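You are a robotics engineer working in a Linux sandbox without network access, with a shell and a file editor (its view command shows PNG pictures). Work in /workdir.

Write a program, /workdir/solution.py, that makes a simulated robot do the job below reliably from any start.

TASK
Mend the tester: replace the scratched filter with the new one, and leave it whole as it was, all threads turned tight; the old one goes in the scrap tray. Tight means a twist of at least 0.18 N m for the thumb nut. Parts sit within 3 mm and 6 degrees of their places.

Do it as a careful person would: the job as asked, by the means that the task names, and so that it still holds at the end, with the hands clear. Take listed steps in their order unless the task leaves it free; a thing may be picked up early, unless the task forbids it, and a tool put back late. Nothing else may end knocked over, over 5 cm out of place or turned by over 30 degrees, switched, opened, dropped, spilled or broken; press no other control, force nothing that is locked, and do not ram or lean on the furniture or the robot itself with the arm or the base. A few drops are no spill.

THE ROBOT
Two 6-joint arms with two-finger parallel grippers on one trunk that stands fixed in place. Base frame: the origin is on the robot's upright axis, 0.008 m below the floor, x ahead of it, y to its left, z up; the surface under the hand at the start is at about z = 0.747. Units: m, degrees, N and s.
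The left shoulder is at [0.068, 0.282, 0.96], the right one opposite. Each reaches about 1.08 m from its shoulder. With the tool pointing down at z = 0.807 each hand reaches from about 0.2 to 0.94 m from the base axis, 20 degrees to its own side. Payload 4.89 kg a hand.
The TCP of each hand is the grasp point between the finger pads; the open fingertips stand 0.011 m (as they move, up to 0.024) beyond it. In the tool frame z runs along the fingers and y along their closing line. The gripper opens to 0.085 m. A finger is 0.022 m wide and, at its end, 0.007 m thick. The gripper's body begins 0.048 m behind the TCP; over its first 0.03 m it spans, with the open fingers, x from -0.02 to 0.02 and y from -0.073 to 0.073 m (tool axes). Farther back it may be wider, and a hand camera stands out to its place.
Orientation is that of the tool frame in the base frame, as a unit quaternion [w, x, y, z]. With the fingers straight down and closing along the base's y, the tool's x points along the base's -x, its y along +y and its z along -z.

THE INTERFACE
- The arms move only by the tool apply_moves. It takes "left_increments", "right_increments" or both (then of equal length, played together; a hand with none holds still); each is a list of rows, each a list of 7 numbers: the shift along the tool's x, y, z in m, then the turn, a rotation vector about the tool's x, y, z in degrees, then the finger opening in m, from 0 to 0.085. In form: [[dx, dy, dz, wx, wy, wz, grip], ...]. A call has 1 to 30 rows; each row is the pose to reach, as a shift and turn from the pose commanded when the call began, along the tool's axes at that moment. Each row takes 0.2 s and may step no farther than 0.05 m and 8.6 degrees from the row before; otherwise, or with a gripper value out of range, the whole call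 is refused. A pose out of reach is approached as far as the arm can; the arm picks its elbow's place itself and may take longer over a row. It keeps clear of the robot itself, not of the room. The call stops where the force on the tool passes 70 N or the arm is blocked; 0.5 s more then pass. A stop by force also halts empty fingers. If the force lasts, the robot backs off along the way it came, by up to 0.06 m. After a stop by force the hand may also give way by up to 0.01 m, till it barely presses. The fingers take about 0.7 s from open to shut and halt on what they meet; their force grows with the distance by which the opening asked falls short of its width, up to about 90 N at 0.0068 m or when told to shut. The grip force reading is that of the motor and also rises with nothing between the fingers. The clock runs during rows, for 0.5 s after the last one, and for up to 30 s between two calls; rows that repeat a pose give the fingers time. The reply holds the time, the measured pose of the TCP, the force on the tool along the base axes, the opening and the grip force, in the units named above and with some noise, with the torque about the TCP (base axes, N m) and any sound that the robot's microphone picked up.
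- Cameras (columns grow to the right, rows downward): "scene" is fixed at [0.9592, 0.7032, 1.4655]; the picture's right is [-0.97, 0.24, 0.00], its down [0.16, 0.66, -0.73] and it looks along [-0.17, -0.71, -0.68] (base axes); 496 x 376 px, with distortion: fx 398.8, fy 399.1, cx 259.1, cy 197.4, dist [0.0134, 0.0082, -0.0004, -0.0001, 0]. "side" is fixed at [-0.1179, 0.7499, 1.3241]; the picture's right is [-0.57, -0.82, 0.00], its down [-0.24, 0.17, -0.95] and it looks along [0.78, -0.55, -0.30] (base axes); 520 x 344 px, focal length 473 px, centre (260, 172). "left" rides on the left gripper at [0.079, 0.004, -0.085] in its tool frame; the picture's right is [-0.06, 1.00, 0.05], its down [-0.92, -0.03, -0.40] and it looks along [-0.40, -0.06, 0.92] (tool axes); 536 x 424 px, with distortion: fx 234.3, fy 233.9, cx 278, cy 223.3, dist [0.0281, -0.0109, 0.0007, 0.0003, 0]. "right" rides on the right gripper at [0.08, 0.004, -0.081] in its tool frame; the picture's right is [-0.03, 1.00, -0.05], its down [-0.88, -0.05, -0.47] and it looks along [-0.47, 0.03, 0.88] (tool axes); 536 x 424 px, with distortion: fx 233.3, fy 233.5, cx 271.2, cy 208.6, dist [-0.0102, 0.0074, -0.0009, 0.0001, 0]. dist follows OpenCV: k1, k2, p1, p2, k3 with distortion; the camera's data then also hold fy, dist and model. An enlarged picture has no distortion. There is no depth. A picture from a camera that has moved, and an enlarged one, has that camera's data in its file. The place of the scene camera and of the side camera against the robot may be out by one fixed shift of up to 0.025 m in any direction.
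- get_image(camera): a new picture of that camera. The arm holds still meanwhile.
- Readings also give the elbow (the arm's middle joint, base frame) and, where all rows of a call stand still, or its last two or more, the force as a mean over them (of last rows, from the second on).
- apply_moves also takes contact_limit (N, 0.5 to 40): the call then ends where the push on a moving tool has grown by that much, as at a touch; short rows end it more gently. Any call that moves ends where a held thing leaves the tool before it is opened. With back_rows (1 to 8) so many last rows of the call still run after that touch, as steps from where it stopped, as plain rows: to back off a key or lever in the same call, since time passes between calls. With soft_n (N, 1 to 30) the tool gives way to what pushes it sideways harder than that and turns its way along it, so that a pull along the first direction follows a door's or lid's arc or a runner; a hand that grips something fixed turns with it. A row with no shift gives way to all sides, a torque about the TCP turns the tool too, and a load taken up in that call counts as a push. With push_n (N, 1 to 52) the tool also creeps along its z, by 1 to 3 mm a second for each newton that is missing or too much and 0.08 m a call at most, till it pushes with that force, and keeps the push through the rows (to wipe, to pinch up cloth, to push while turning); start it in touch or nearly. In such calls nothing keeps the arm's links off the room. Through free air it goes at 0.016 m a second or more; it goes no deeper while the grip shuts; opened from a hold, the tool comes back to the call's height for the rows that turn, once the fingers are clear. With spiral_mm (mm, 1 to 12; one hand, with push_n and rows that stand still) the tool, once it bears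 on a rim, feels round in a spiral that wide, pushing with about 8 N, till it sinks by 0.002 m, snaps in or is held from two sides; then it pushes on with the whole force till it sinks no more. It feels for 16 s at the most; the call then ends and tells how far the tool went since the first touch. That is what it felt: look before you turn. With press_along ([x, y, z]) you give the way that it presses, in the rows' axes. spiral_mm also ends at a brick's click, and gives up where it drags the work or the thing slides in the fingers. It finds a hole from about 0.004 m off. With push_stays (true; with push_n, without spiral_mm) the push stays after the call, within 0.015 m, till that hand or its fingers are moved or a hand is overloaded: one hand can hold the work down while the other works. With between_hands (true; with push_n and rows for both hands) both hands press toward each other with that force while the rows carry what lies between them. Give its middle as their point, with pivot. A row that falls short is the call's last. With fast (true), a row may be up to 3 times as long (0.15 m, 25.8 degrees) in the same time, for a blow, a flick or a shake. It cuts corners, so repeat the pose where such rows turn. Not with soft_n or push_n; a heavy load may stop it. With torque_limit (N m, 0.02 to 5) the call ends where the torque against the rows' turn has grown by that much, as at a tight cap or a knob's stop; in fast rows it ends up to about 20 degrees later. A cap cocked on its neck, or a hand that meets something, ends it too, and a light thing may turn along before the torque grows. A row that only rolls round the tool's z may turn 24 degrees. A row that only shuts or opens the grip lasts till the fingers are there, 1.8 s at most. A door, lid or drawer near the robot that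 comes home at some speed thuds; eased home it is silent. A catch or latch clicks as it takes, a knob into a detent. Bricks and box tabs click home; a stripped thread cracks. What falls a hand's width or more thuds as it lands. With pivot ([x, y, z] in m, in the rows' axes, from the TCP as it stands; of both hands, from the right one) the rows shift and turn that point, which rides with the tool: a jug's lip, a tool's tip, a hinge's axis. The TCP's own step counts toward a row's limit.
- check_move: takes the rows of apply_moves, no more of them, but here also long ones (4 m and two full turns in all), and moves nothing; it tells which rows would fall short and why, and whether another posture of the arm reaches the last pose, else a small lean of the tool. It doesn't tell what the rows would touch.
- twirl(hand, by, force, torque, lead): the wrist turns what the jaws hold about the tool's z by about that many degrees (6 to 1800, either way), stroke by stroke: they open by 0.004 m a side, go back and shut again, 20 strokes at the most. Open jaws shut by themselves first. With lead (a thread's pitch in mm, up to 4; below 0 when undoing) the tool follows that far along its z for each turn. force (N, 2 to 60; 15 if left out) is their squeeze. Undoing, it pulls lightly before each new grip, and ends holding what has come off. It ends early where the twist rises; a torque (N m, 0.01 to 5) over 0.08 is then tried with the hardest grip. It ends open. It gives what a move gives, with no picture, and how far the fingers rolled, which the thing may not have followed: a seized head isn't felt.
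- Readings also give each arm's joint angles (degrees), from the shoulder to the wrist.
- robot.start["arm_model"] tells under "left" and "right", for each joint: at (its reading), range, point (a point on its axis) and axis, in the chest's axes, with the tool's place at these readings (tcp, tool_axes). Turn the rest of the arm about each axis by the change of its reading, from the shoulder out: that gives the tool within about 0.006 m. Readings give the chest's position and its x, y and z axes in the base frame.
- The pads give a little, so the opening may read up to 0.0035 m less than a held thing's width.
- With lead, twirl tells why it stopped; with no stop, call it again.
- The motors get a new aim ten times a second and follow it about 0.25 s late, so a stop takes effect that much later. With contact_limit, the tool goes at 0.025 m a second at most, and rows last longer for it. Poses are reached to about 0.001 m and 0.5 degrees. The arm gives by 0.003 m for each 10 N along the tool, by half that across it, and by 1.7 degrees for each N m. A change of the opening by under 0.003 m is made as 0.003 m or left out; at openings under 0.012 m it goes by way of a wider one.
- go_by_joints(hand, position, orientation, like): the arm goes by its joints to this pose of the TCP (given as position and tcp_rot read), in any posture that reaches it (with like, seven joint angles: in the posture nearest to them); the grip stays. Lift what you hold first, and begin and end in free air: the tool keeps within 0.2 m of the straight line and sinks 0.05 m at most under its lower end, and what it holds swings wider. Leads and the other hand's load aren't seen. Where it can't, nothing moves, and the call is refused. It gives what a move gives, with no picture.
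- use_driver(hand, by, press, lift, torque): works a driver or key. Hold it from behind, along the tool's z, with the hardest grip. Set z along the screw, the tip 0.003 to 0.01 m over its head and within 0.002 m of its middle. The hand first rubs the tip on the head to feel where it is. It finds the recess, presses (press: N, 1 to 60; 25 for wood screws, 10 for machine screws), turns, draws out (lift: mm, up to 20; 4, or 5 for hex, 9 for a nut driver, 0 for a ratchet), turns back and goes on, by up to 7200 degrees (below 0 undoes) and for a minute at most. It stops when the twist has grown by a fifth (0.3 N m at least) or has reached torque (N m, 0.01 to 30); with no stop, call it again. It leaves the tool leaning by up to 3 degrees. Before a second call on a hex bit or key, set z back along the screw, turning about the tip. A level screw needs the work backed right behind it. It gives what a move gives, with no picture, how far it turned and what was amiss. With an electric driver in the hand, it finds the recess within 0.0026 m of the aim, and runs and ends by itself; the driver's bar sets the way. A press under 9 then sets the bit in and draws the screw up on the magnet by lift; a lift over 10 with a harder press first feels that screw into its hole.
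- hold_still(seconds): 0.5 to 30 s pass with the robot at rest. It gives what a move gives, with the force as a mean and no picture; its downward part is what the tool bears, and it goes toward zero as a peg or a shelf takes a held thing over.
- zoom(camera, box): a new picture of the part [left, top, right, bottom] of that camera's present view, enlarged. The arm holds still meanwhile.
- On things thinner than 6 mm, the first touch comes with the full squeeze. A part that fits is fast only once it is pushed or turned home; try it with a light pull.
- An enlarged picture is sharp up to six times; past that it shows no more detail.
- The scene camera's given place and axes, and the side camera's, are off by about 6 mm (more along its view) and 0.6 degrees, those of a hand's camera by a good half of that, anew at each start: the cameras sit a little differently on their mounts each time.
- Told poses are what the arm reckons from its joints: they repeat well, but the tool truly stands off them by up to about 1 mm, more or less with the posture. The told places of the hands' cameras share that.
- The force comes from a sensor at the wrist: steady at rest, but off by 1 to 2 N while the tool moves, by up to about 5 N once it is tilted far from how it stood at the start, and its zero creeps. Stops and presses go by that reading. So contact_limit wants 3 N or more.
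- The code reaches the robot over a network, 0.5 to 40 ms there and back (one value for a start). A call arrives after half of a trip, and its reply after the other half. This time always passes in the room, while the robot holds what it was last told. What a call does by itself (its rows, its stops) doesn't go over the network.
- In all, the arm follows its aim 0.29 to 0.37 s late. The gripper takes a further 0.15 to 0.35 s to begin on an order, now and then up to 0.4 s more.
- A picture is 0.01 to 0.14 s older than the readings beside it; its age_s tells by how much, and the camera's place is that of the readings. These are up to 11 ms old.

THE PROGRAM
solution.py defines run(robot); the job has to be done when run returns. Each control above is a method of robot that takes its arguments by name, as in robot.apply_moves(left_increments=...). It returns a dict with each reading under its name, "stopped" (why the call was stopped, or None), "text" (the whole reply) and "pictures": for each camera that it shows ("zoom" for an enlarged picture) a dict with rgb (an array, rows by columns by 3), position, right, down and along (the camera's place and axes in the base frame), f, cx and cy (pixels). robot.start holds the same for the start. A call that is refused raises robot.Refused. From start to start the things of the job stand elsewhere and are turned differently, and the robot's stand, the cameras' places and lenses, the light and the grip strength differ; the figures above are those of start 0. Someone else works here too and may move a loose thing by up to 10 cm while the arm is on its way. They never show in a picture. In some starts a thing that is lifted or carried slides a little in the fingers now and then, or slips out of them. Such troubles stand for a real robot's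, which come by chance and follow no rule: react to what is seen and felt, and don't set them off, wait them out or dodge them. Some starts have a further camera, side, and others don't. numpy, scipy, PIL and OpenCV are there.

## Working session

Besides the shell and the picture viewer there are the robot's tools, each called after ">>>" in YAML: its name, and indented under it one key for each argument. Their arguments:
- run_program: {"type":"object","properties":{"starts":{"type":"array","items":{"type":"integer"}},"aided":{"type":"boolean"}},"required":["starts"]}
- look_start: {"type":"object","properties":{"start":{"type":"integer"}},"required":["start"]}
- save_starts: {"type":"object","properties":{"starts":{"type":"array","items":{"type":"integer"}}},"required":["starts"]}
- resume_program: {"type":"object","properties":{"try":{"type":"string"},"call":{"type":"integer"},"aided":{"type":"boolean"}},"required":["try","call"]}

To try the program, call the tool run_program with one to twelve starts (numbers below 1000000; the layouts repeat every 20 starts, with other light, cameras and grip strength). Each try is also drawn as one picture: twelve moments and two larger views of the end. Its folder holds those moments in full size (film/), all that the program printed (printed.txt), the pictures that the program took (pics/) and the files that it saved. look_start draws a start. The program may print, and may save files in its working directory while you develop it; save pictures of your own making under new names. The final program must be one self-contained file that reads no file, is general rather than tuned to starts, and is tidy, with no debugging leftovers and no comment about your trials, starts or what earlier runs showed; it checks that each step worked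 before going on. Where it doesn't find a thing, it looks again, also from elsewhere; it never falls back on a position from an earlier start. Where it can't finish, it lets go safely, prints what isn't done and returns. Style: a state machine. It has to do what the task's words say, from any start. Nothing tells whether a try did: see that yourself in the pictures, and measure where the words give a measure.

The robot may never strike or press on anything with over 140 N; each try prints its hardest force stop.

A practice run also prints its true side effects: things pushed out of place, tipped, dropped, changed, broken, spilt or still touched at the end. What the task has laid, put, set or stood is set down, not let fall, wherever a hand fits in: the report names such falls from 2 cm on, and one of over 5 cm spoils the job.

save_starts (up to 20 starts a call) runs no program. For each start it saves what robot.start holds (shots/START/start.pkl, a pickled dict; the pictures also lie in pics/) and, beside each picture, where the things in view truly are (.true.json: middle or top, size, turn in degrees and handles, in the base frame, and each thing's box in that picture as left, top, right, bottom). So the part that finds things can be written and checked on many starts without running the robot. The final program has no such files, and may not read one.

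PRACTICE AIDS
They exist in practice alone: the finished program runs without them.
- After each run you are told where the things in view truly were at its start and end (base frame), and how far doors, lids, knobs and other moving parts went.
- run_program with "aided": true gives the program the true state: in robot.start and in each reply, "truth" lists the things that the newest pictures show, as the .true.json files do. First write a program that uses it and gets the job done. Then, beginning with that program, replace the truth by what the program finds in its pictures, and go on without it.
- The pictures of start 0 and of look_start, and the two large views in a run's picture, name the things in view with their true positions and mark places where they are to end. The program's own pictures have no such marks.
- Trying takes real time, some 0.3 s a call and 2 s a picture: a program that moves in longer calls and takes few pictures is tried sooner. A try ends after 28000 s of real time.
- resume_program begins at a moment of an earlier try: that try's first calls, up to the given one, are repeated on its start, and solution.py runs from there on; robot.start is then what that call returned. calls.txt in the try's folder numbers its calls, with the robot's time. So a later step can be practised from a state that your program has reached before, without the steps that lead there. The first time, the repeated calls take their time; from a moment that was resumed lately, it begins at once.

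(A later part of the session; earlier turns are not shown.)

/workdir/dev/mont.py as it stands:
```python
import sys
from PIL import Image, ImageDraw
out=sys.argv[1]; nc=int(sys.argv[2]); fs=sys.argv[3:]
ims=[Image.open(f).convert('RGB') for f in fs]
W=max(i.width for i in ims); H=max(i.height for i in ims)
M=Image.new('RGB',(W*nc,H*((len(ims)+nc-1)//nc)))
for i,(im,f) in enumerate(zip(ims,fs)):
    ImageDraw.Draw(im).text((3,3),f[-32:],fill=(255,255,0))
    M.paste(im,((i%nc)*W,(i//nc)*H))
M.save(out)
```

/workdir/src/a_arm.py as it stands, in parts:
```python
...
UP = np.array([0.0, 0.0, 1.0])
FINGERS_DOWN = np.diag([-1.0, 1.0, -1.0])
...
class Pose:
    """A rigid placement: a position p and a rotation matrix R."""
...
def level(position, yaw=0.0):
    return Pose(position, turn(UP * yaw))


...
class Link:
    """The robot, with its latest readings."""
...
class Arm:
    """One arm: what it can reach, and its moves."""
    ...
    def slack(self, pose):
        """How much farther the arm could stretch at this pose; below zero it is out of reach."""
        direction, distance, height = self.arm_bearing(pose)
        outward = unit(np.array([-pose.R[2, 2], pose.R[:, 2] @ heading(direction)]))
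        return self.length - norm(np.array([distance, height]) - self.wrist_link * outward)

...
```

```bash
cd /workdir; for s in 2 3 6 11 13; do echo start $s; grep TRUE runs/005_start$s/log.txt | sed -e 's/base.*//' -e 's/TRUE //' -e 's/\[[0-9., -]*\] in hand//' | grep -v -e over -e open | tr -s ' ' | tr '\n' ';' | cut -c1-900; echo; done; python3 dev/mont.py dev/a.png 4 $(for s in 2 3 6 8 11 13; do ls runs/005_start$s/pics/*.png | grep -v 000_ | head -2; done)
```

```text
start 2
shut [ 0.2 -0.4 17.2] 127.0 0 ;carry [ 0.5 -0.7 17.3] 127.0 1 ;carry [ 0.4 -0. 17.2] 127.0 0 ;carry [ 0.6 -0.6 16.7] 127.0 0 ;carry [-0.1 -0.2 17.5] 127.0 0 ;shut [ 0.2 -0.9 17.4] 127.0 0 ;carry [ 0.2 -0.5 17.3] 127.0 0 ;carry [ 0.1 -0.7 17.7] 126.0 0 ;carry [-0. -0.6 20.8] 126.0 0 ;carry [-0.2 -0.6 21. ] 126.0 0 ;shut [ 0.2 -0.5 16.8] 126.0 0 ;carry [ 0. -0.8 17. ] 126.0 1 ;carry [ 0.8 -0.2 17.1] 126.0 0 ;carry [ 0.9 -0.2 16.7] 127.0 0 ;carry [ 0.2 -0.7 17.3] 126.0 0 ;shut [-0.1 -1. 16.8] 126.0 0 ;carry [-0. -0.7 17.4] 126.0 0 ;carry [-0. -0.5 16.7] 126.0 0 ;carry [ 0.5 -0.8 16.4] 126.0 0 ;carry [-0.1 -0.5 17. ] 127.0 0 ;shut [ 0.1 -0.2 16.4] 126.0 0 ;carry [ 0.4 0.1 16.7] 126.0 0 ;carry [ 0.2 -0.4 16.3] 127.0 0 ;carry [-0.6 -0.3 17. ] 126.0 1 ;carry [ 0.1 0.1 16.3] 126.0 0 ;

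start 3
shut [ 0.5 0.5 16.4] -136.0 0 ;carry [ 0.9 0.2 16.6] -136.0 0 ;carry [ 0.6 -0.3 16. ] -136.0 0 ;carry [ 0.4 0.4 15.9] -136.0 0 ;carry [ 0.5 -0.1 16.6] -136.0 0 ;shut [ 0.5 -0.1 17.7] -136.0 0 ;carry [ 0.8 0.7 17.2] -137.0 0 ;carry [ 0.2 0.6 17.7] -136.0 1 ;carry [ 0.2 0.4 17.1] -137.0 0 ;carry [-0.1 -0. 17.7] -137.0 0 ;shut [-0.3 0. 17.6] -136.0 0 ;carry [-0.1 -0. 16.9] -136.0 1 ;carry [-0.9 0.4 17.2] -136.0 0 ;carry [-0.8 -0.2 16.6] -136.0 0 ;carry [-0.3 -0.3 17. ] -136.0 1 ;shut [ 0.1 0.3 16.5] -136.0 0 ;carry [-0.2 -0. 16.2] -136.0 0 ;carry [ 0.3 0.4 16. ] -136.0 0 ;carry [-0.6 0.4 15.5] -136.0 0 ;carry [-0.2 0.2 16.2] -136.0 0 ;shut [ 0.1 -0.4 16.7] -136.0 0 ;carry [-0.3 -0.3 16.1] -136.0 0 ;carry [-0.3 0.2 16.6] -137.0 1 ;carry [ 0.3 -0.3 16.6] -137.0 0 ;carry [ 0.2 -0.2 16.2] -136.0 0 ;

start 6
shut [ 0.3 -0.6 16.6] -41.0 0 ;carry [ 0.8 0.5 16.7] -41.0 0 ;carry [ 0.6 -0.3 15.7] -41.0 0 ;carry [ 0.3 -0.5 16.5] -41.0 0 ;carry [ 0.3 0.2 16.2] -41.0 0 ;shut [ 0.3 -0.1 16.8] -40.0 0 ;carry [ 0.9 0.2 16.4] -40.0 0 ;carry [ 0.7 0.3 16.9] -40.0 0 ;carry [ 0.4 0.3 16.4] -40.0 0 ;carry [ 1.1 0.2 17. ] -40.0 0 ;shut [ 0. -0.4 16.9] -40.0 0 ;carry [ 0. -0.2 16.2] -40.0 0 ;carry [ 0.6 0.5 16.8] -41.0 0 ;carry [ 0.6 -0.2 16.5] -40.0 0 ;carry [-0.1 -0.1 16.1] -40.0 0 ;shut [ 0.2 0.1 16.2] -41.0 0 ;carry [-0.3 0.1 15.8] -41.0 0 ;carry [ 0. 0.3 16. ] -41.0 0 ;carry [-0.1 0.5 15.7] -41.0 0 ;carry [ 0.6 -0.1 16.1] -41.0 0 ;shut [ 0.2 0.6 16.7] -41.0 0 ;carry [ 0.1 0.3 16.8] -40.0 0 ;carry [ 0.3 -0.3 15.7] -40.0 0 ;carry [-0.2 -0.3 16.3] -40.0 0 ;carry [ 0.5 -0.1 16.5] -40.0 0 ;

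start 11
shut [ 0.6 -0.3 17. ] -82.0 0 ;carry [ 1.4 0.1 17.2] -82.0 1 ;carry [ 1.1 0.5 16.9] -82.0 1 ;carry [ 1.2 0.1 16.7] -82.0 1 ;carry [ 1.3 0.2 16.2] -82.0 0 ;shut [-0.5 0.2 17.3] -82.0 0 ;carry [-0.2 0.4 16.8] -82.0 1 ;carry [-0.9 0.4 16.8] -82.0 0 ;carry [-0.6 0. 16.9] -82.0 1 ;carry [-0.1 0.2 17.3] -82.0 0 ;shut [-0.1 -0.5 16.4] -82.0 0 ;carry [ 0.6 -0.1 15.7] -82.0 0 ;carry [ 0.7 0.4 16.3] -82.0 1 ;carry [ 0.6 0.2 15.9] -82.0 0 ;carry [ 0.3 0.1 16.2] -86.0 0 ;shut [-0.1 0.3 16.6] -86.0 0 ;carry [-0.4 0.3 16. ] -86.0 0 ;carry [-0.3 -0.1 16.4] -86.0 0 ;carry [ 0.5 0.2 15.6] -86.0 0 ;carry [ 0.5 -0.1 15.7] -87.0 0 ;shut [-0.1 0.4 16.8] -87.0 0 ;carry [-0.4 -0.4 16.3] -88.0 0 ;carry [ 0.1 0.2 17. ] -88.0 0 ;carry [-0.4 0.2 16.4] -88.0 0 ;carry [-0.2 0.1 16.5] -88.0 0 ;

start 13
shut [-0.1 -0.8 17.1] -76.0 0 ;carry [ 0.4 -0.3 17.3] -76.0 0 ;carry [ 0.2 -0.7 16.8] -76.0 0 ;carry [ 0.3 -0.1 17.1] -76.0 0 ;carry [ 0.2 -0.5 17.5] -76.0 0 ;shut [ 0.3 0.2 16.9] -76.0 0 ;carry [ 0.6 -0.9 17.1] -76.0 0 ;carry [ 0.3 -0.8 17. ] -75.0 0 ;carry [ 0.3 -0.1 17.1] -76.0 0 ;carry [-0.4 -0.3 17.3] -76.0 0 ;shut [-0.7 -0.5 17. ] -75.0 0 ;carry [-1. 0.2 17.4] -75.0 1 ;carry [-0.8 -0.5 17.4] -75.0 1 ;carry [-0.1 -0. 16.8] -75.0 1 ;carry [-0.6 -0.9 17. ] -75.0 0 ;shut [ 0.7 -0.2 16.9] -74.0 0 ;carry [ 0.7 -0.3 16.9] -74.0 0 ;carry [-0.3 -0.7 16.6] -74.0 0 ;carry [-0.2 -0.9 17.2] -74.0 0 ;carry [-0. 0.1 17.4] -74.0 0 ;
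```

View /workdir/dev/a.png

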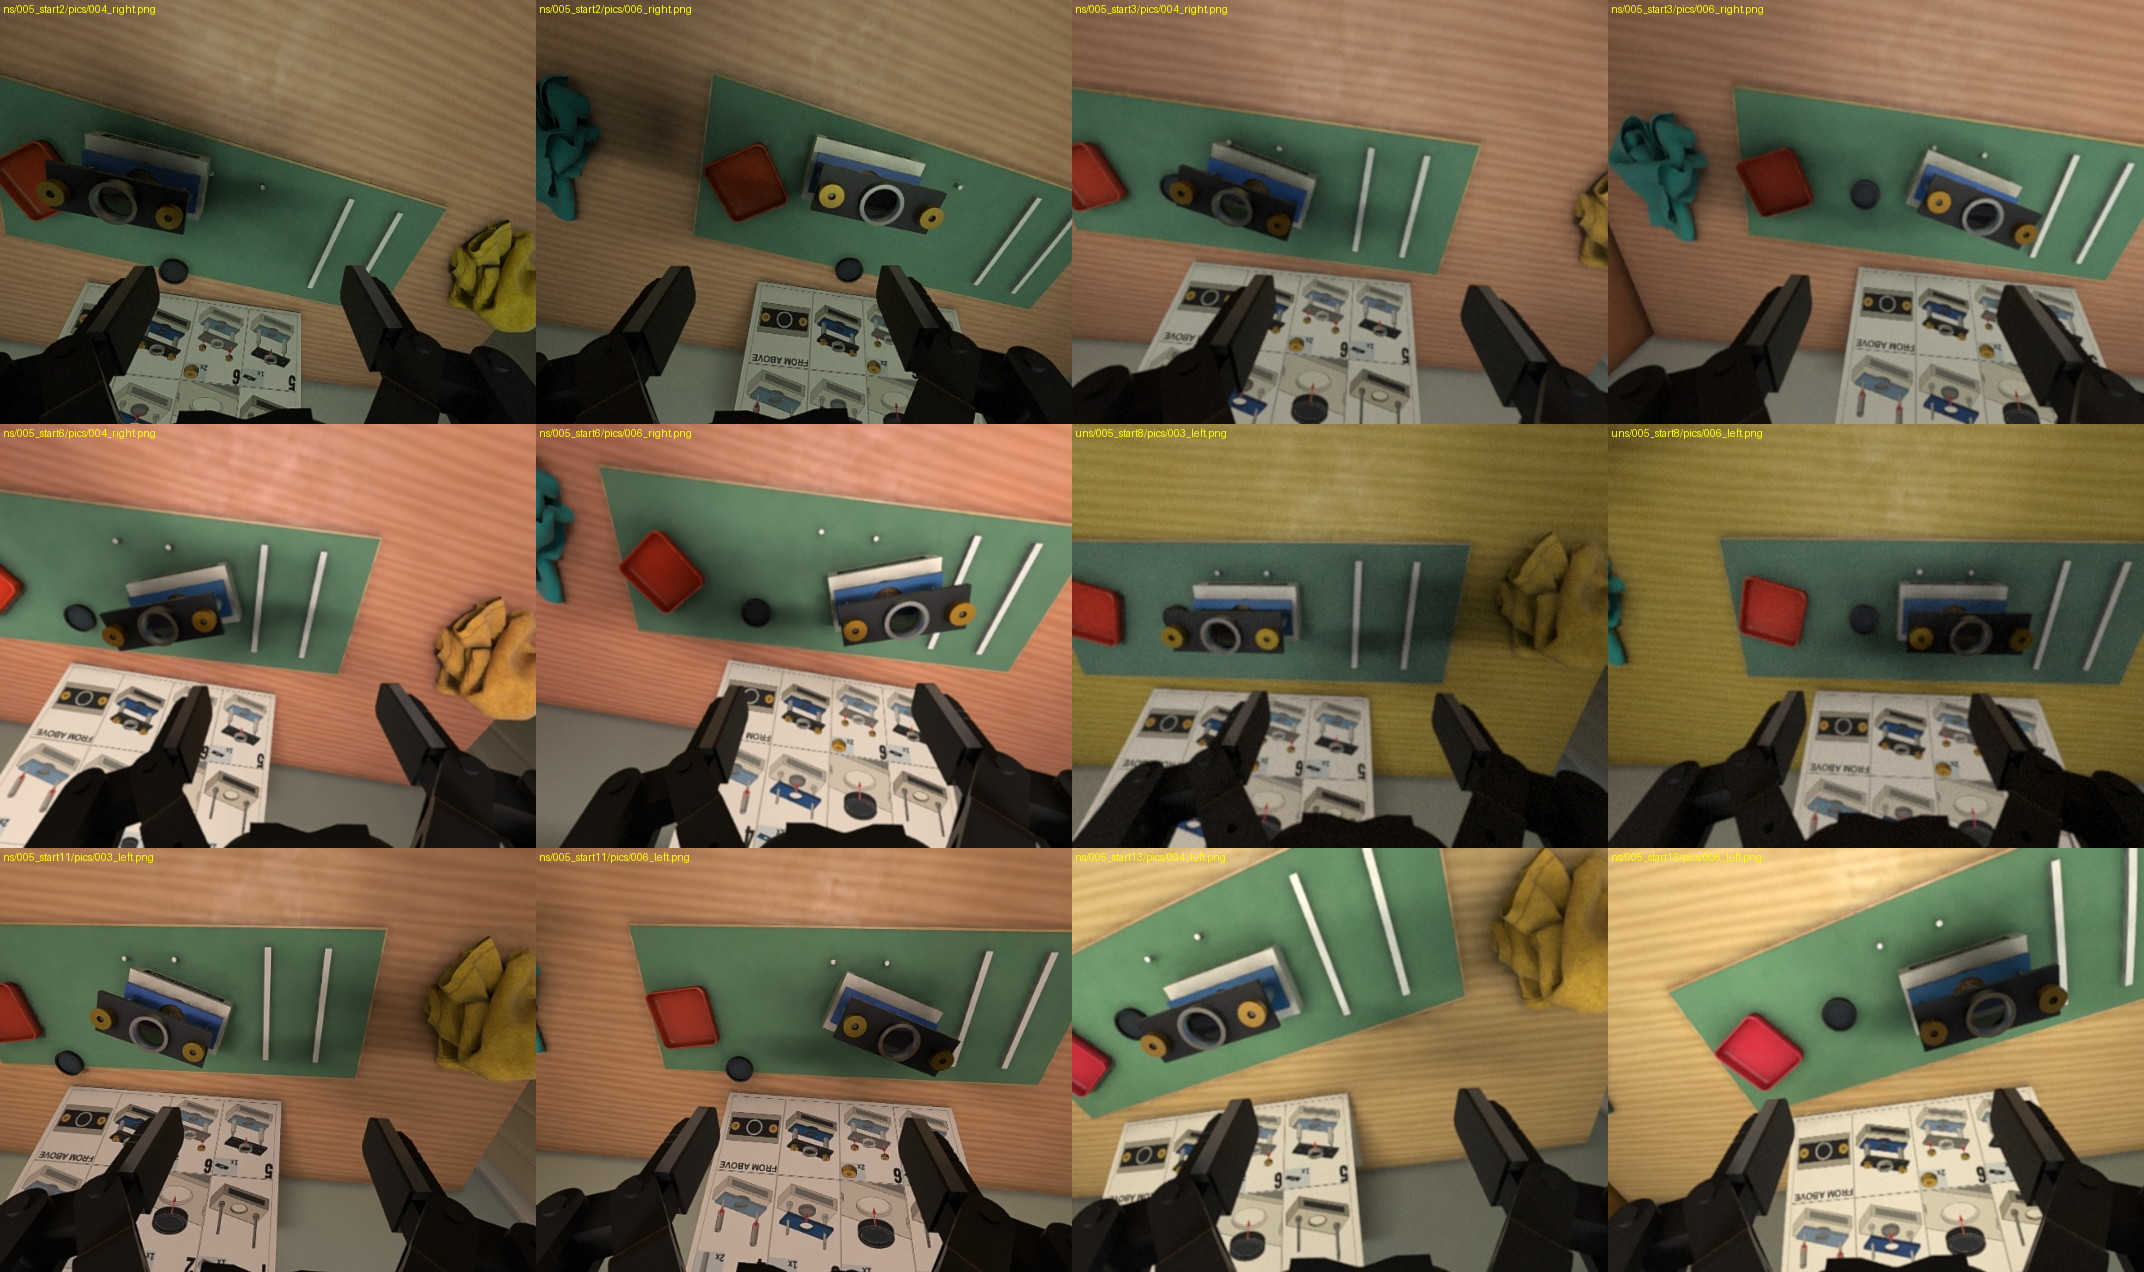

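```bash
cd /workdir; python3 dev/mont.py dev/a.png 4 $(for s in 2 3 6 8 11 13; do ls runs/005_start$s/pics/*zoom.png | head -2; done); grep -B3 -A3 -n "TRUE over" runs/005_start13/log.txt | cut -c1-200 | head -12
```

```text
16-   #15 t=21.8 l n=10 [105.0 -121.1 -121.4 | 0.2 -0.1 -65.3 | 85.0]  [0.4999, 0.2997, 1.0793] F [0.5, 0.6, -0.5] T [-0.07, 0.06, 0.0] w 85.2 0.0 j6 -1.5 
17-   #16 get_image {'camera': 'scene'}
18-   #17 t=24.9 l n=12 [-175.5 -185.8 258.1 | -0.0 -0.1 15.5 | 70.0]  [0.6758, 0.1141, 0.8218] F [-0.2, 0.3, 0.0] T [-0.03, -0.03, -0.02] w 70.5 0.0 j6 -0.1 
19:TRUE over [0.676, 0.115, 0.764] in hand [ 0.2  1.  57.8] -76.0 0 base [[0.641, 0.283, 0.819]] tray [[0.729, -0.011, 0.762]]
20-   #18 t=27.2 l n=6 [0.1 1.0 40.9 | -0.1 0.1 -0.0 | 70.0] {'contact_limit': 6} [0.6768, 0.1148, 0.7809] F [-0.3, 0.5, -0.1] T [-0.07, -0.06, 0.02] w 70.5 0.1 j6 -0.2 
21-   #19 t=28.6 l n=1 [0.0 0.0 0.0 | 0.0 0.0 0.0 | 47.0]  [0.6761, 0.1158, 0.7811] F [-0.19, 0.67, 0.04] T [-0.09, -0.01, 0.0] w 48.8 17.4 j6 -0.2 
22-TRUE shut [0.676, 0.115, 0.764] in hand [-0.1 -0.8 17.1] -76.0 0 base [[0.641, 0.283, 0.819]] tray [[0.729, -0.011, 0.762]]
--
33-TRUE open [0.675, 0.114, 0.764] in hand [ 0.6 -1.  17.4] -76.0 0 base [[0.641, 0.283, 0.819]] tray [[0.729, -0.011, 0.762]]
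34-   #26 t=40.7 l n=5 [0.2 -0.1 -159.5 | -0.1 -0.1 -0.2 | 70.0]  [0.6758, 0.1154, 0.9405] F [-0.2, 0.4, -0.8] T [-0.04, -0.05, -0.01] w 69.9 0.1 j6 -0.2 
35-   #27 t=42.4 l n=5 [0.2 -1.3 119.6 | -0.1 -0.1 -0.1 | 70.0]  [0.6749, 0.1137, 0.821] F [-0.4, 0.2, -0.1] T [-0.02, -0.07, 0.0] w 69.9 0.1 j6 -0.1 
36:TRUE over [0.675, 0.114, 0.764] in hand [-0.1  0.4 57. ] -76.0 0 base [[0.641, 0.283, 0.819]] tray [[0.729, -0.011, 0.762]]
```

View /workdir/dev/a.png

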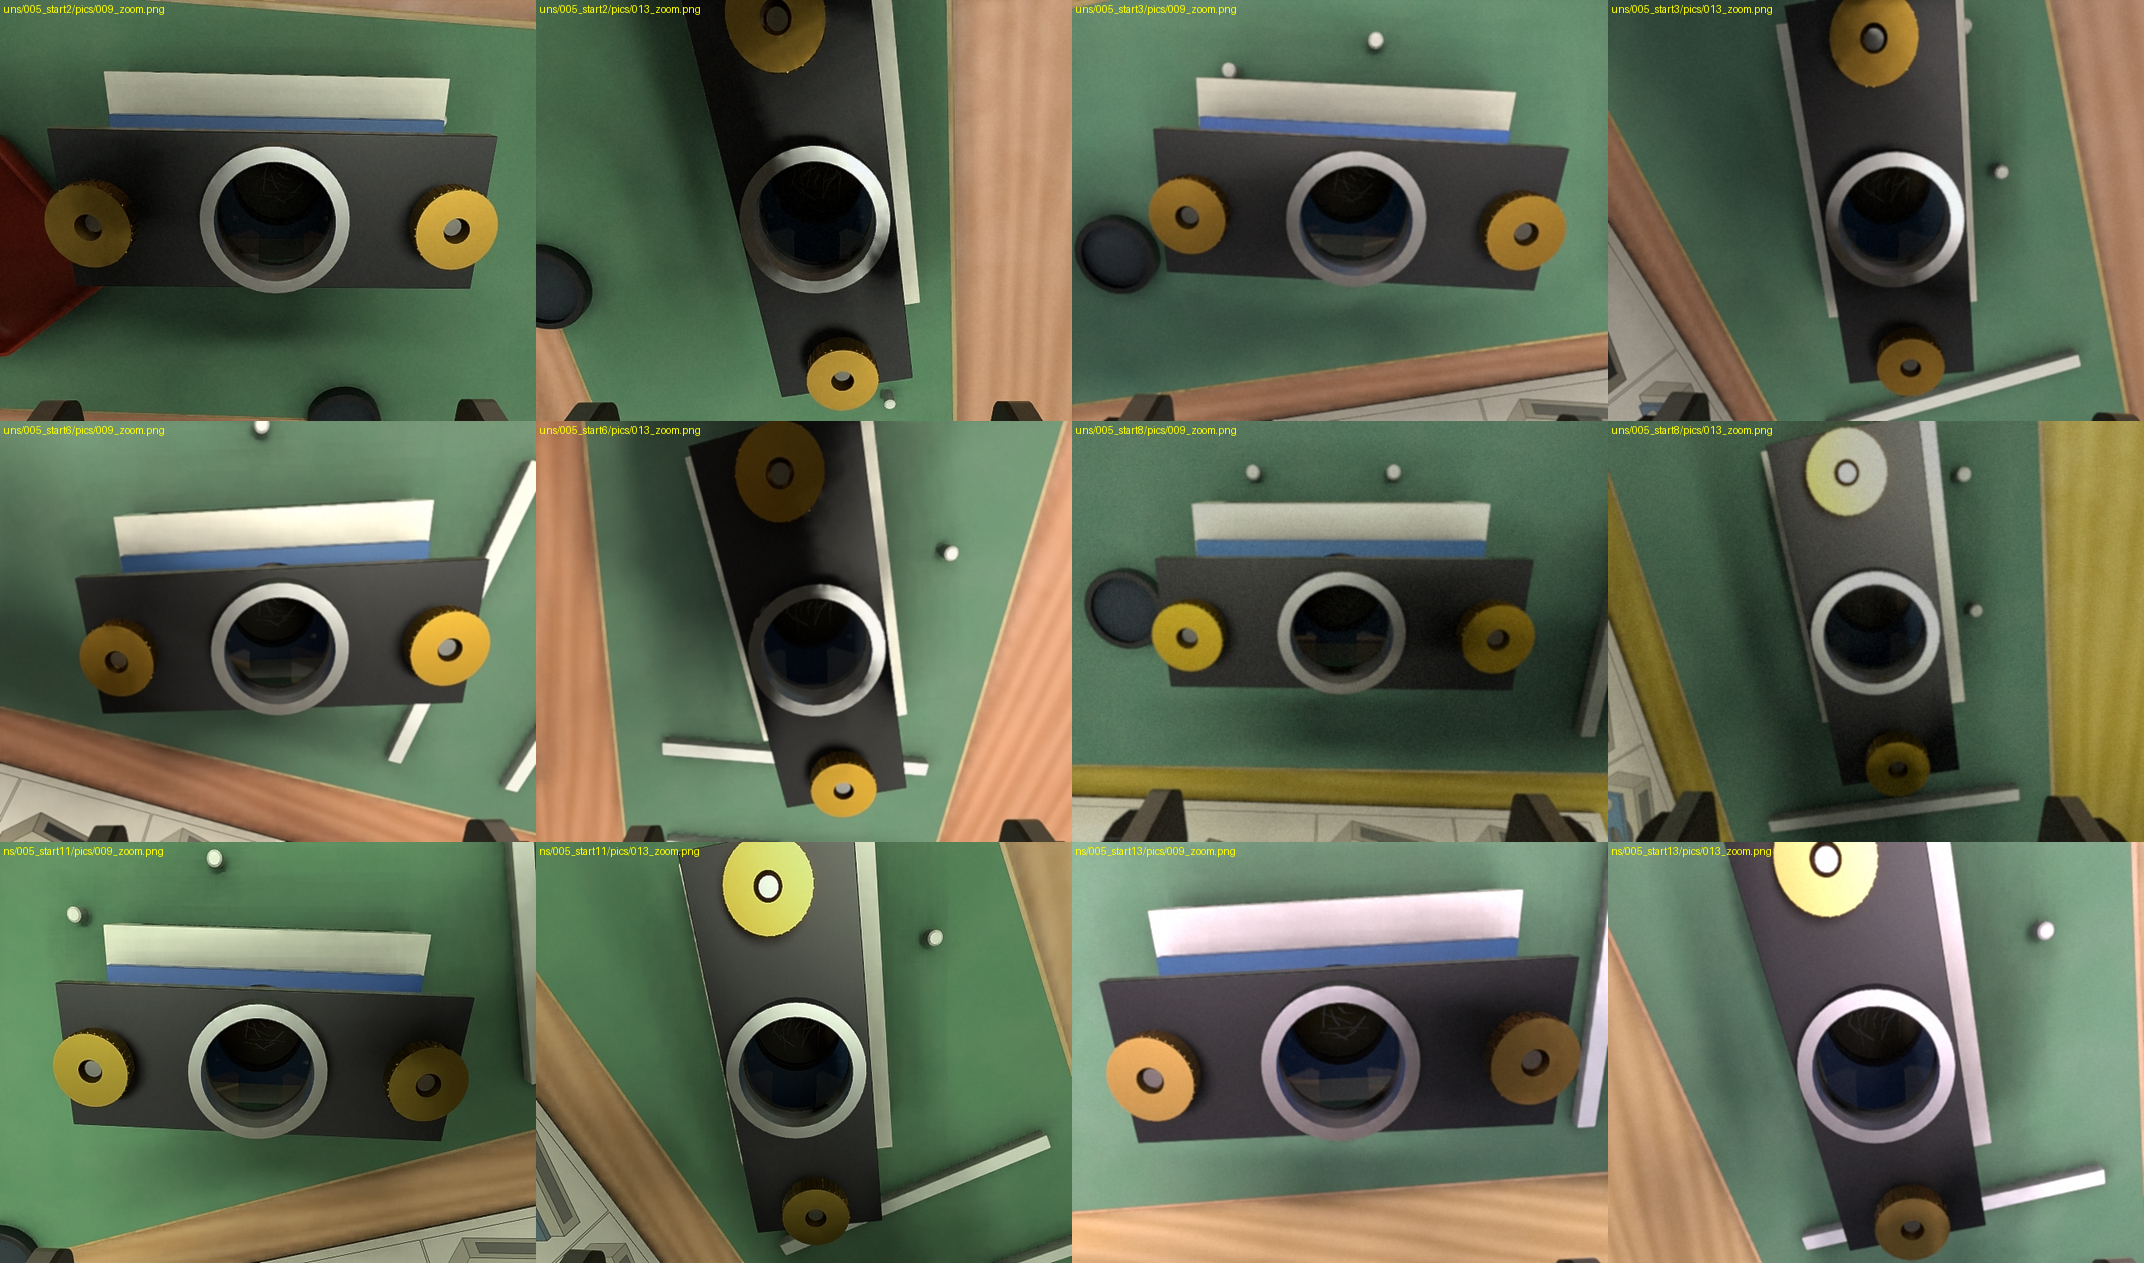

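>>> save_starts:
  starts: [20,21,22,23,24,25,26,27,28,29,30,31,32,33,34,35,36,37,38,39]

```text
shots/20: start.pkl, pics/000_scene.true.json, pics/000_right.true.json, pics/000_left.true.json, pics/000_side.true.json
shots/21: start.pkl, pics/000_scene.true.json, pics/000_right.true.json, pics/000_left.true.json, pics/000_side.true.json
shots/22: start.pkl, pics/000_scene.true.json, pics/000_right.true.json, pics/000_left.true.json, pics/000_side.true.json
shots/23: start.pkl, pics/000_scene.true.json, pics/000_right.true.json, pics/000_left.true.json, pics/000_side.true.json
shots/24: start.pkl, pics/000_scene.true.json, pics/000_right.true.json, pics/000_left.true.json, pics/000_side.true.json
shots/25: start.pkl, pics/000_scene.true.json, pics/000_right.true.json, pics/000_left.true.json, pics/000_side.true.json
shots/26: start.pkl, pics/000_scene.true.json, pics/000_right.true.json, pics/000_left.true.json, pics/000_side.true.json
shots/27: start.pkl, pics/000_scene.true.json, pics/000_right.true.json, pics/000_left.true.json, pics/000_side.true.json
shots/28: start.pkl, pics/000_scene.true.json, pics/000_right.true.json, pics/000_left.true.json, pics/000_side.true.json
shots/29: start.pkl, pics/000_scene.true.json, pics/000_right.true.json, pics/000_left.true.json, pics/000_side.true.json
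shots/30: start.pkl, pics/000_scene.true.json, pics/000_right.true.json, pics/000_left.true.json, pics/000_side.true.json
shots/31: start.pkl, pics/000_scene.true.json, pics/000_right.true.json, pics/000_left.true.json, pics/000_side.true.json
shots/32: start.pkl, pics/000_scene.true.json, pics/000_right.true.json, pics/000_left.true.json, pics/000_side.true.json
shots/33: start.pkl, pics/000_scene.true.json, pics/000_right.true.json, pics/000_left.true.json, pics/000_side.true.json
shots/34: start.pkl, pics/000_scene.true.json, pics/000_right.true.json, pics/000_left.true.json, pics/000_side.true.json
shots/35: start.pkl, pics/000_scene.true.json, pics/000_right.true.json, pics/000_left.true.json, pics/000_side.true.json
shots/36: start.pkl, pics/000_scene.true.json, pics/000_right.true.json, pics/000_left.true.json, pics/000_side.true.json
shots/37: start.pkl, pics/000_scene.true.json, pics/000_right.true.json, pics/000_left.true.json, pics/000_side.true.json
shots/38: start.pkl, pics/000_scene.true.json, pics/000_right.true.json, pics/000_left.true.json, pics/000_side.true.json
shots/39: start.pkl, pics/000_scene.true.json, pics/000_right.true.json, pics/000_left.true.json, pics/000_side.true.json
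```

```bash
cd /workdir; cat > dev/reach.py <<'E'
import sys,json,glob,pickle; sys.path.insert(0,'src')
from a_arm import *
np.set_printoptions(suppress=True,linewidth=200)
for s in [k+20*j for k in range(20) for j in range(2)]:
    T={}
    for f in glob.glob(f'shots/{s}/pics/*.true.json'):
        for t in json.load(open(f))['things']: T[t['name']]=t
    class R: start=pickle.load(open(f'shots/{s}/start.pkl','rb'))
    A=[Arm(Link(R),x) for x in('left','right')]
    b=T['tester base']; sc=b['size'][0]/.16; B=level([*b['centre'][:2],b['foot_top_z'][0]],b['yaw'])
    sl=lambda p:'/'.join('%4d'%(a.slack(Pose(p,FINGERS_DOWN))*1e3) for a in A)
    w=T.get('work board'); rail=''
    if w: rail=sl(level(w['centre'],w['yaw'])([-0.245*sc,0,0.03]))
    print(s,len(R.start['pictures']),B.p,b['yaw'],round(sc,2),'nuts',sl(B(np.array([.06,0,.128])*sc)+UP*.025),sl(B(np.array([-.06,0,.128])*sc)+UP*.025),'filt',T.get('new filter',{}).get('centre',[0,0])[:2],T.get('new filter',{}).get('tilt'),'tray',T['scrap']['top'][:2],sl(np.array(T['scrap']['top'])+UP*.03),'rail',rail)
E
python3 dev/reach.py
```

```text
0 4 [0.877 0.11  0.758] -101.0 0.94 nuts   20/ -29   39/-106 filt [0.983, 0.058] 0 tray [0.909, -0.178] -115/  41 rail 
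20 4 [0.877 0.111 0.758] -101.0 0.94 nuts   20/ -30   39/-107 filt [0.983, 0.058] 0 tray [0.909, -0.178] -115/  40 rail 
1 4 [0.84  0.081 0.747] -57.0 0.92 nuts   10/ -20  102/ -19 filt [0.968, 0.123] 0 tray [1.004, -0.15] -179/ -58 rail 
21 4 [0.84  0.081 0.747] -57.0 0.92 nuts   11/ -20  102/ -19 filt [0.968, 0.123] 0 tray [1.004, -0.15] -179/ -57 rail  229/ -36
2 4 [ 0.64  -0.255  0.752] -103.0 0.98 nuts  -19/ 320   48/ 266 filt [0.818, -0.251] 0 tray [0.651, -0.421] -104/ 336 rail 
22 4 [ 0.64  -0.255  0.752] -103.0 0.98 nuts  -20/ 320   48/ 265 filt [0.818, -0.251] 0 tray [0.651, -0.421] -104/ 336 rail  121/  42
3 4 [ 0.694 -0.093  0.748] -108.0 0.94 nuts   69/ 229  109/ 151 filt [0.708, -0.242] 0 tray [0.694, -0.381]  -97/ 292 rail  194/  66
23 4 [ 0.694 -0.093  0.748] -108.0 0.94 nuts   69/ 229  109/ 151 filt [0.708, -0.242] 0 tray [0.694, -0.381]  -97/ 292 rail 
4 4 [0.733 0.089 0.743] -92.0 0.96 nuts  131/  98  177/  26 filt [0.694, -0.062] 0 tray [0.749, -0.195]    1/ 201 rail 
24 4 [0.733 0.089 0.743] -92.0 0.96 nuts  130/  98  177/  26 filt [0.694, -0.062] 0 tray [0.749, -0.195]    1/ 201 rail  302/  22
5 4 [0.848 0.061 0.752] -87.0 0.99 nuts   10/   8   64/ -46 filt [0.915, 0.176] 0 tray [0.913, -0.151] -103/  29 rail 
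25 4 [0.848 0.061 0.752] -87.0 0.99 nuts   10/   9   64/ -46 filt [0.915, 0.176] 0 tray [0.913, -0.151] -103/  29 rail 
6 4 [ 0.705 -0.054  0.759] -82.0 0.97 nuts   60/ 178  140/ 136 filt [0.735, -0.257] 0 tray [0.662, -0.393]  -89/ 323 rail  185/  63
26 4 [ 0.705 -0.054  0.759] -82.0 0.97 nuts   60/ 178  140/ 136 filt [0.735, -0.257] 0 tray [0.662, -0.393]  -88/ 323 rail 
7 4 [0.789 0.093 0.742] -111.0 0.96 nuts  102/  63  109/ -31 filt [0.899, -0.057] 0 tray [0.866, -0.166]  -72/  80 rail 
27 4 [0.789 0.093 0.742] -111.0 0.96 nuts  102/  63  109/ -31 filt [0.899, -0.057] 0 tray [0.866, -0.166]  -72/  80 rail 
8 4 [0.694 0.046 0.76 ] -91.0 0.95 nuts  136/ 148  191/  80 filt [0.713, -0.084] 0 tray [0.699, -0.229]   12/ 258 rail  252/ -28
28 4 [0.694 0.046 0.76 ] -91.0 0.95 nuts  136/ 148  190/  80 filt [0.713, -0.084] 0 tray [0.699, -0.229]   12/ 258 rail  252/ -28
9 4 [0.873 0.096 0.76 ] -92.0 0.94 nuts    9/ -26   46/ -89 filt [0.922, -0.078] 0 tray [0.918, -0.169] -117/  29 rail 
29 4 [0.873 0.096 0.76 ] -92.0 0.94 nuts    9/ -26   46/ -89 filt [0.922, -0.078] 0 tray [0.918, -0.169] -118/  29 rail 
10 4 [ 0.82  -0.011  0.744] -105.0 0.97 nuts   17/  82   46/   4 filt [0.783, -0.187] 0 tray [0.736, -0.282]  -50/ 237 rail 
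30 4 [ 0.82  -0.011  0.744] -105.0 0.97 nuts   17/  82   46/   3 filt [0.783, -0.187] 0 tray [0.736, -0.282]  -50/ 237 rail 
11 4 [0.607 0.097 0.742] -110.0 0.93 nuts  257/ 203  277/ 104 filt [0.715, -0.129] 0 tray [0.622, -0.209]   81/ 328 rail  368/  30
31 4 [0.607 0.097 0.742] -110.0 0.93 nuts  257/ 203  277/ 105 filt [0.715, -0.129] 0 tray [0.622, -0.209]   81/ 328 rail  368/  30
12 4 [ 0.727 -0.027  0.752] -105.0 0.98 nuts   80/ 169  117/  87 filt [0.821, -0.142] 0 tray [0.688, -0.332]  -56/ 292 rail  168/ -14
32 4 [ 0.727 -0.027  0.752] -105.0 0.98 nuts   80/ 169  117/  87 filt [0.821, -0.142] 0 tray [0.688, -0.332]  -56/ 292 rail 
13 4 [0.641 0.283 0.758] -75.0 0.94 nuts  273/  25  324/ -39 filt [0.676, 0.115] 0 tray [0.729, -0.011]  128/ 140 rail  406/ -96
33 4 [0.641 0.283 0.758] -75.0 0.94 nuts  272/  24  324/ -39 filt [0.676, 0.115] 0 tray [0.729, -0.011]  128/ 140 rail  406/ -96
14 4 [0.761 0.091 0.749] -69.0 0.98 nuts   87/  51  170/  21 filt [0.788, -0.025] 0 tray [0.739, -0.142]   43/ 192 rail  325/ -66
34 4 [0.761 0.091 0.749] -69.0 0.98 nuts   87/  51  170/  21 filt [0.788, -0.025] 0 tray [0.739, -0.142]   42/ 192 rail  325/ -66
15 4 [0.71  0.039 0.741] -88.0 0.97 nuts  120/ 141  181/  78 filt [0.796, 0.027] 0 tray [0.798, -0.217]  -50/ 160 rail  274/  34
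35 4 [0.71  0.039 0.741] -88.0 0.97 nuts  120/ 141  181/  78 filt [0.796, 0.027] 0 tray [0.798, -0.217]  -50/ 161 rail  274/  34
16 4 [ 0.735 -0.027  0.747] -140.0 0.99 nuts  110/ 180   77/  66 filt [0.738, -0.235] 0 tray [0.633, -0.229]   59/ 324 rail  146/ -14
36 4 [ 0.735 -0.027  0.747] -140.0 0.99 nuts  110/ 180   77/  66 filt [0.738, -0.235] 0 tray [0.633, -0.229]   59/ 324 rail  146/ -14
17 4 [0.781 0.014 0.747] -60.0 0.94 nuts   31/  64  126/  62 filt [0.755, -0.116] 0 tray [0.735, -0.276]  -45/ 236 rail  152/ -53
37 4 [0.781 0.014 0.747] -60.0 0.94 nuts   31/  65  126/  63 filt [0.755, -0.116] 0 tray [0.735, -0.276]  -45/ 236 rail  152/ -52
18 4 [0.763 0.101 0.754] -75.0 0.95 nuts   95/  49  165/   8 filt [0.777, -0.029] 0 tray [0.873, -0.129]  -57/  60 rail  237/ -73
38 4 [0.763 0.101 0.754] -75.0 0.95 nuts   95/  50  166/   8 filt [0.777, -0.029] 0 tray [0.873, -0.129]  -57/  61 rail  238/ -73
19 4 [0.82  0.138 0.753] -68.0 1.0 nuts   51/ -24  130/ -53 filt [0.833, -0.099] 0 tray [0.804, -0.219]  -57/ 154 rail  217/ -80
39 4 [0.82  0.138 0.753] -68.0 1.0 nuts   51/ -24  130/ -53 filt [0.833, -0.099] 0 tray [0.804, -0.219]  -57/ 154 rail 
```

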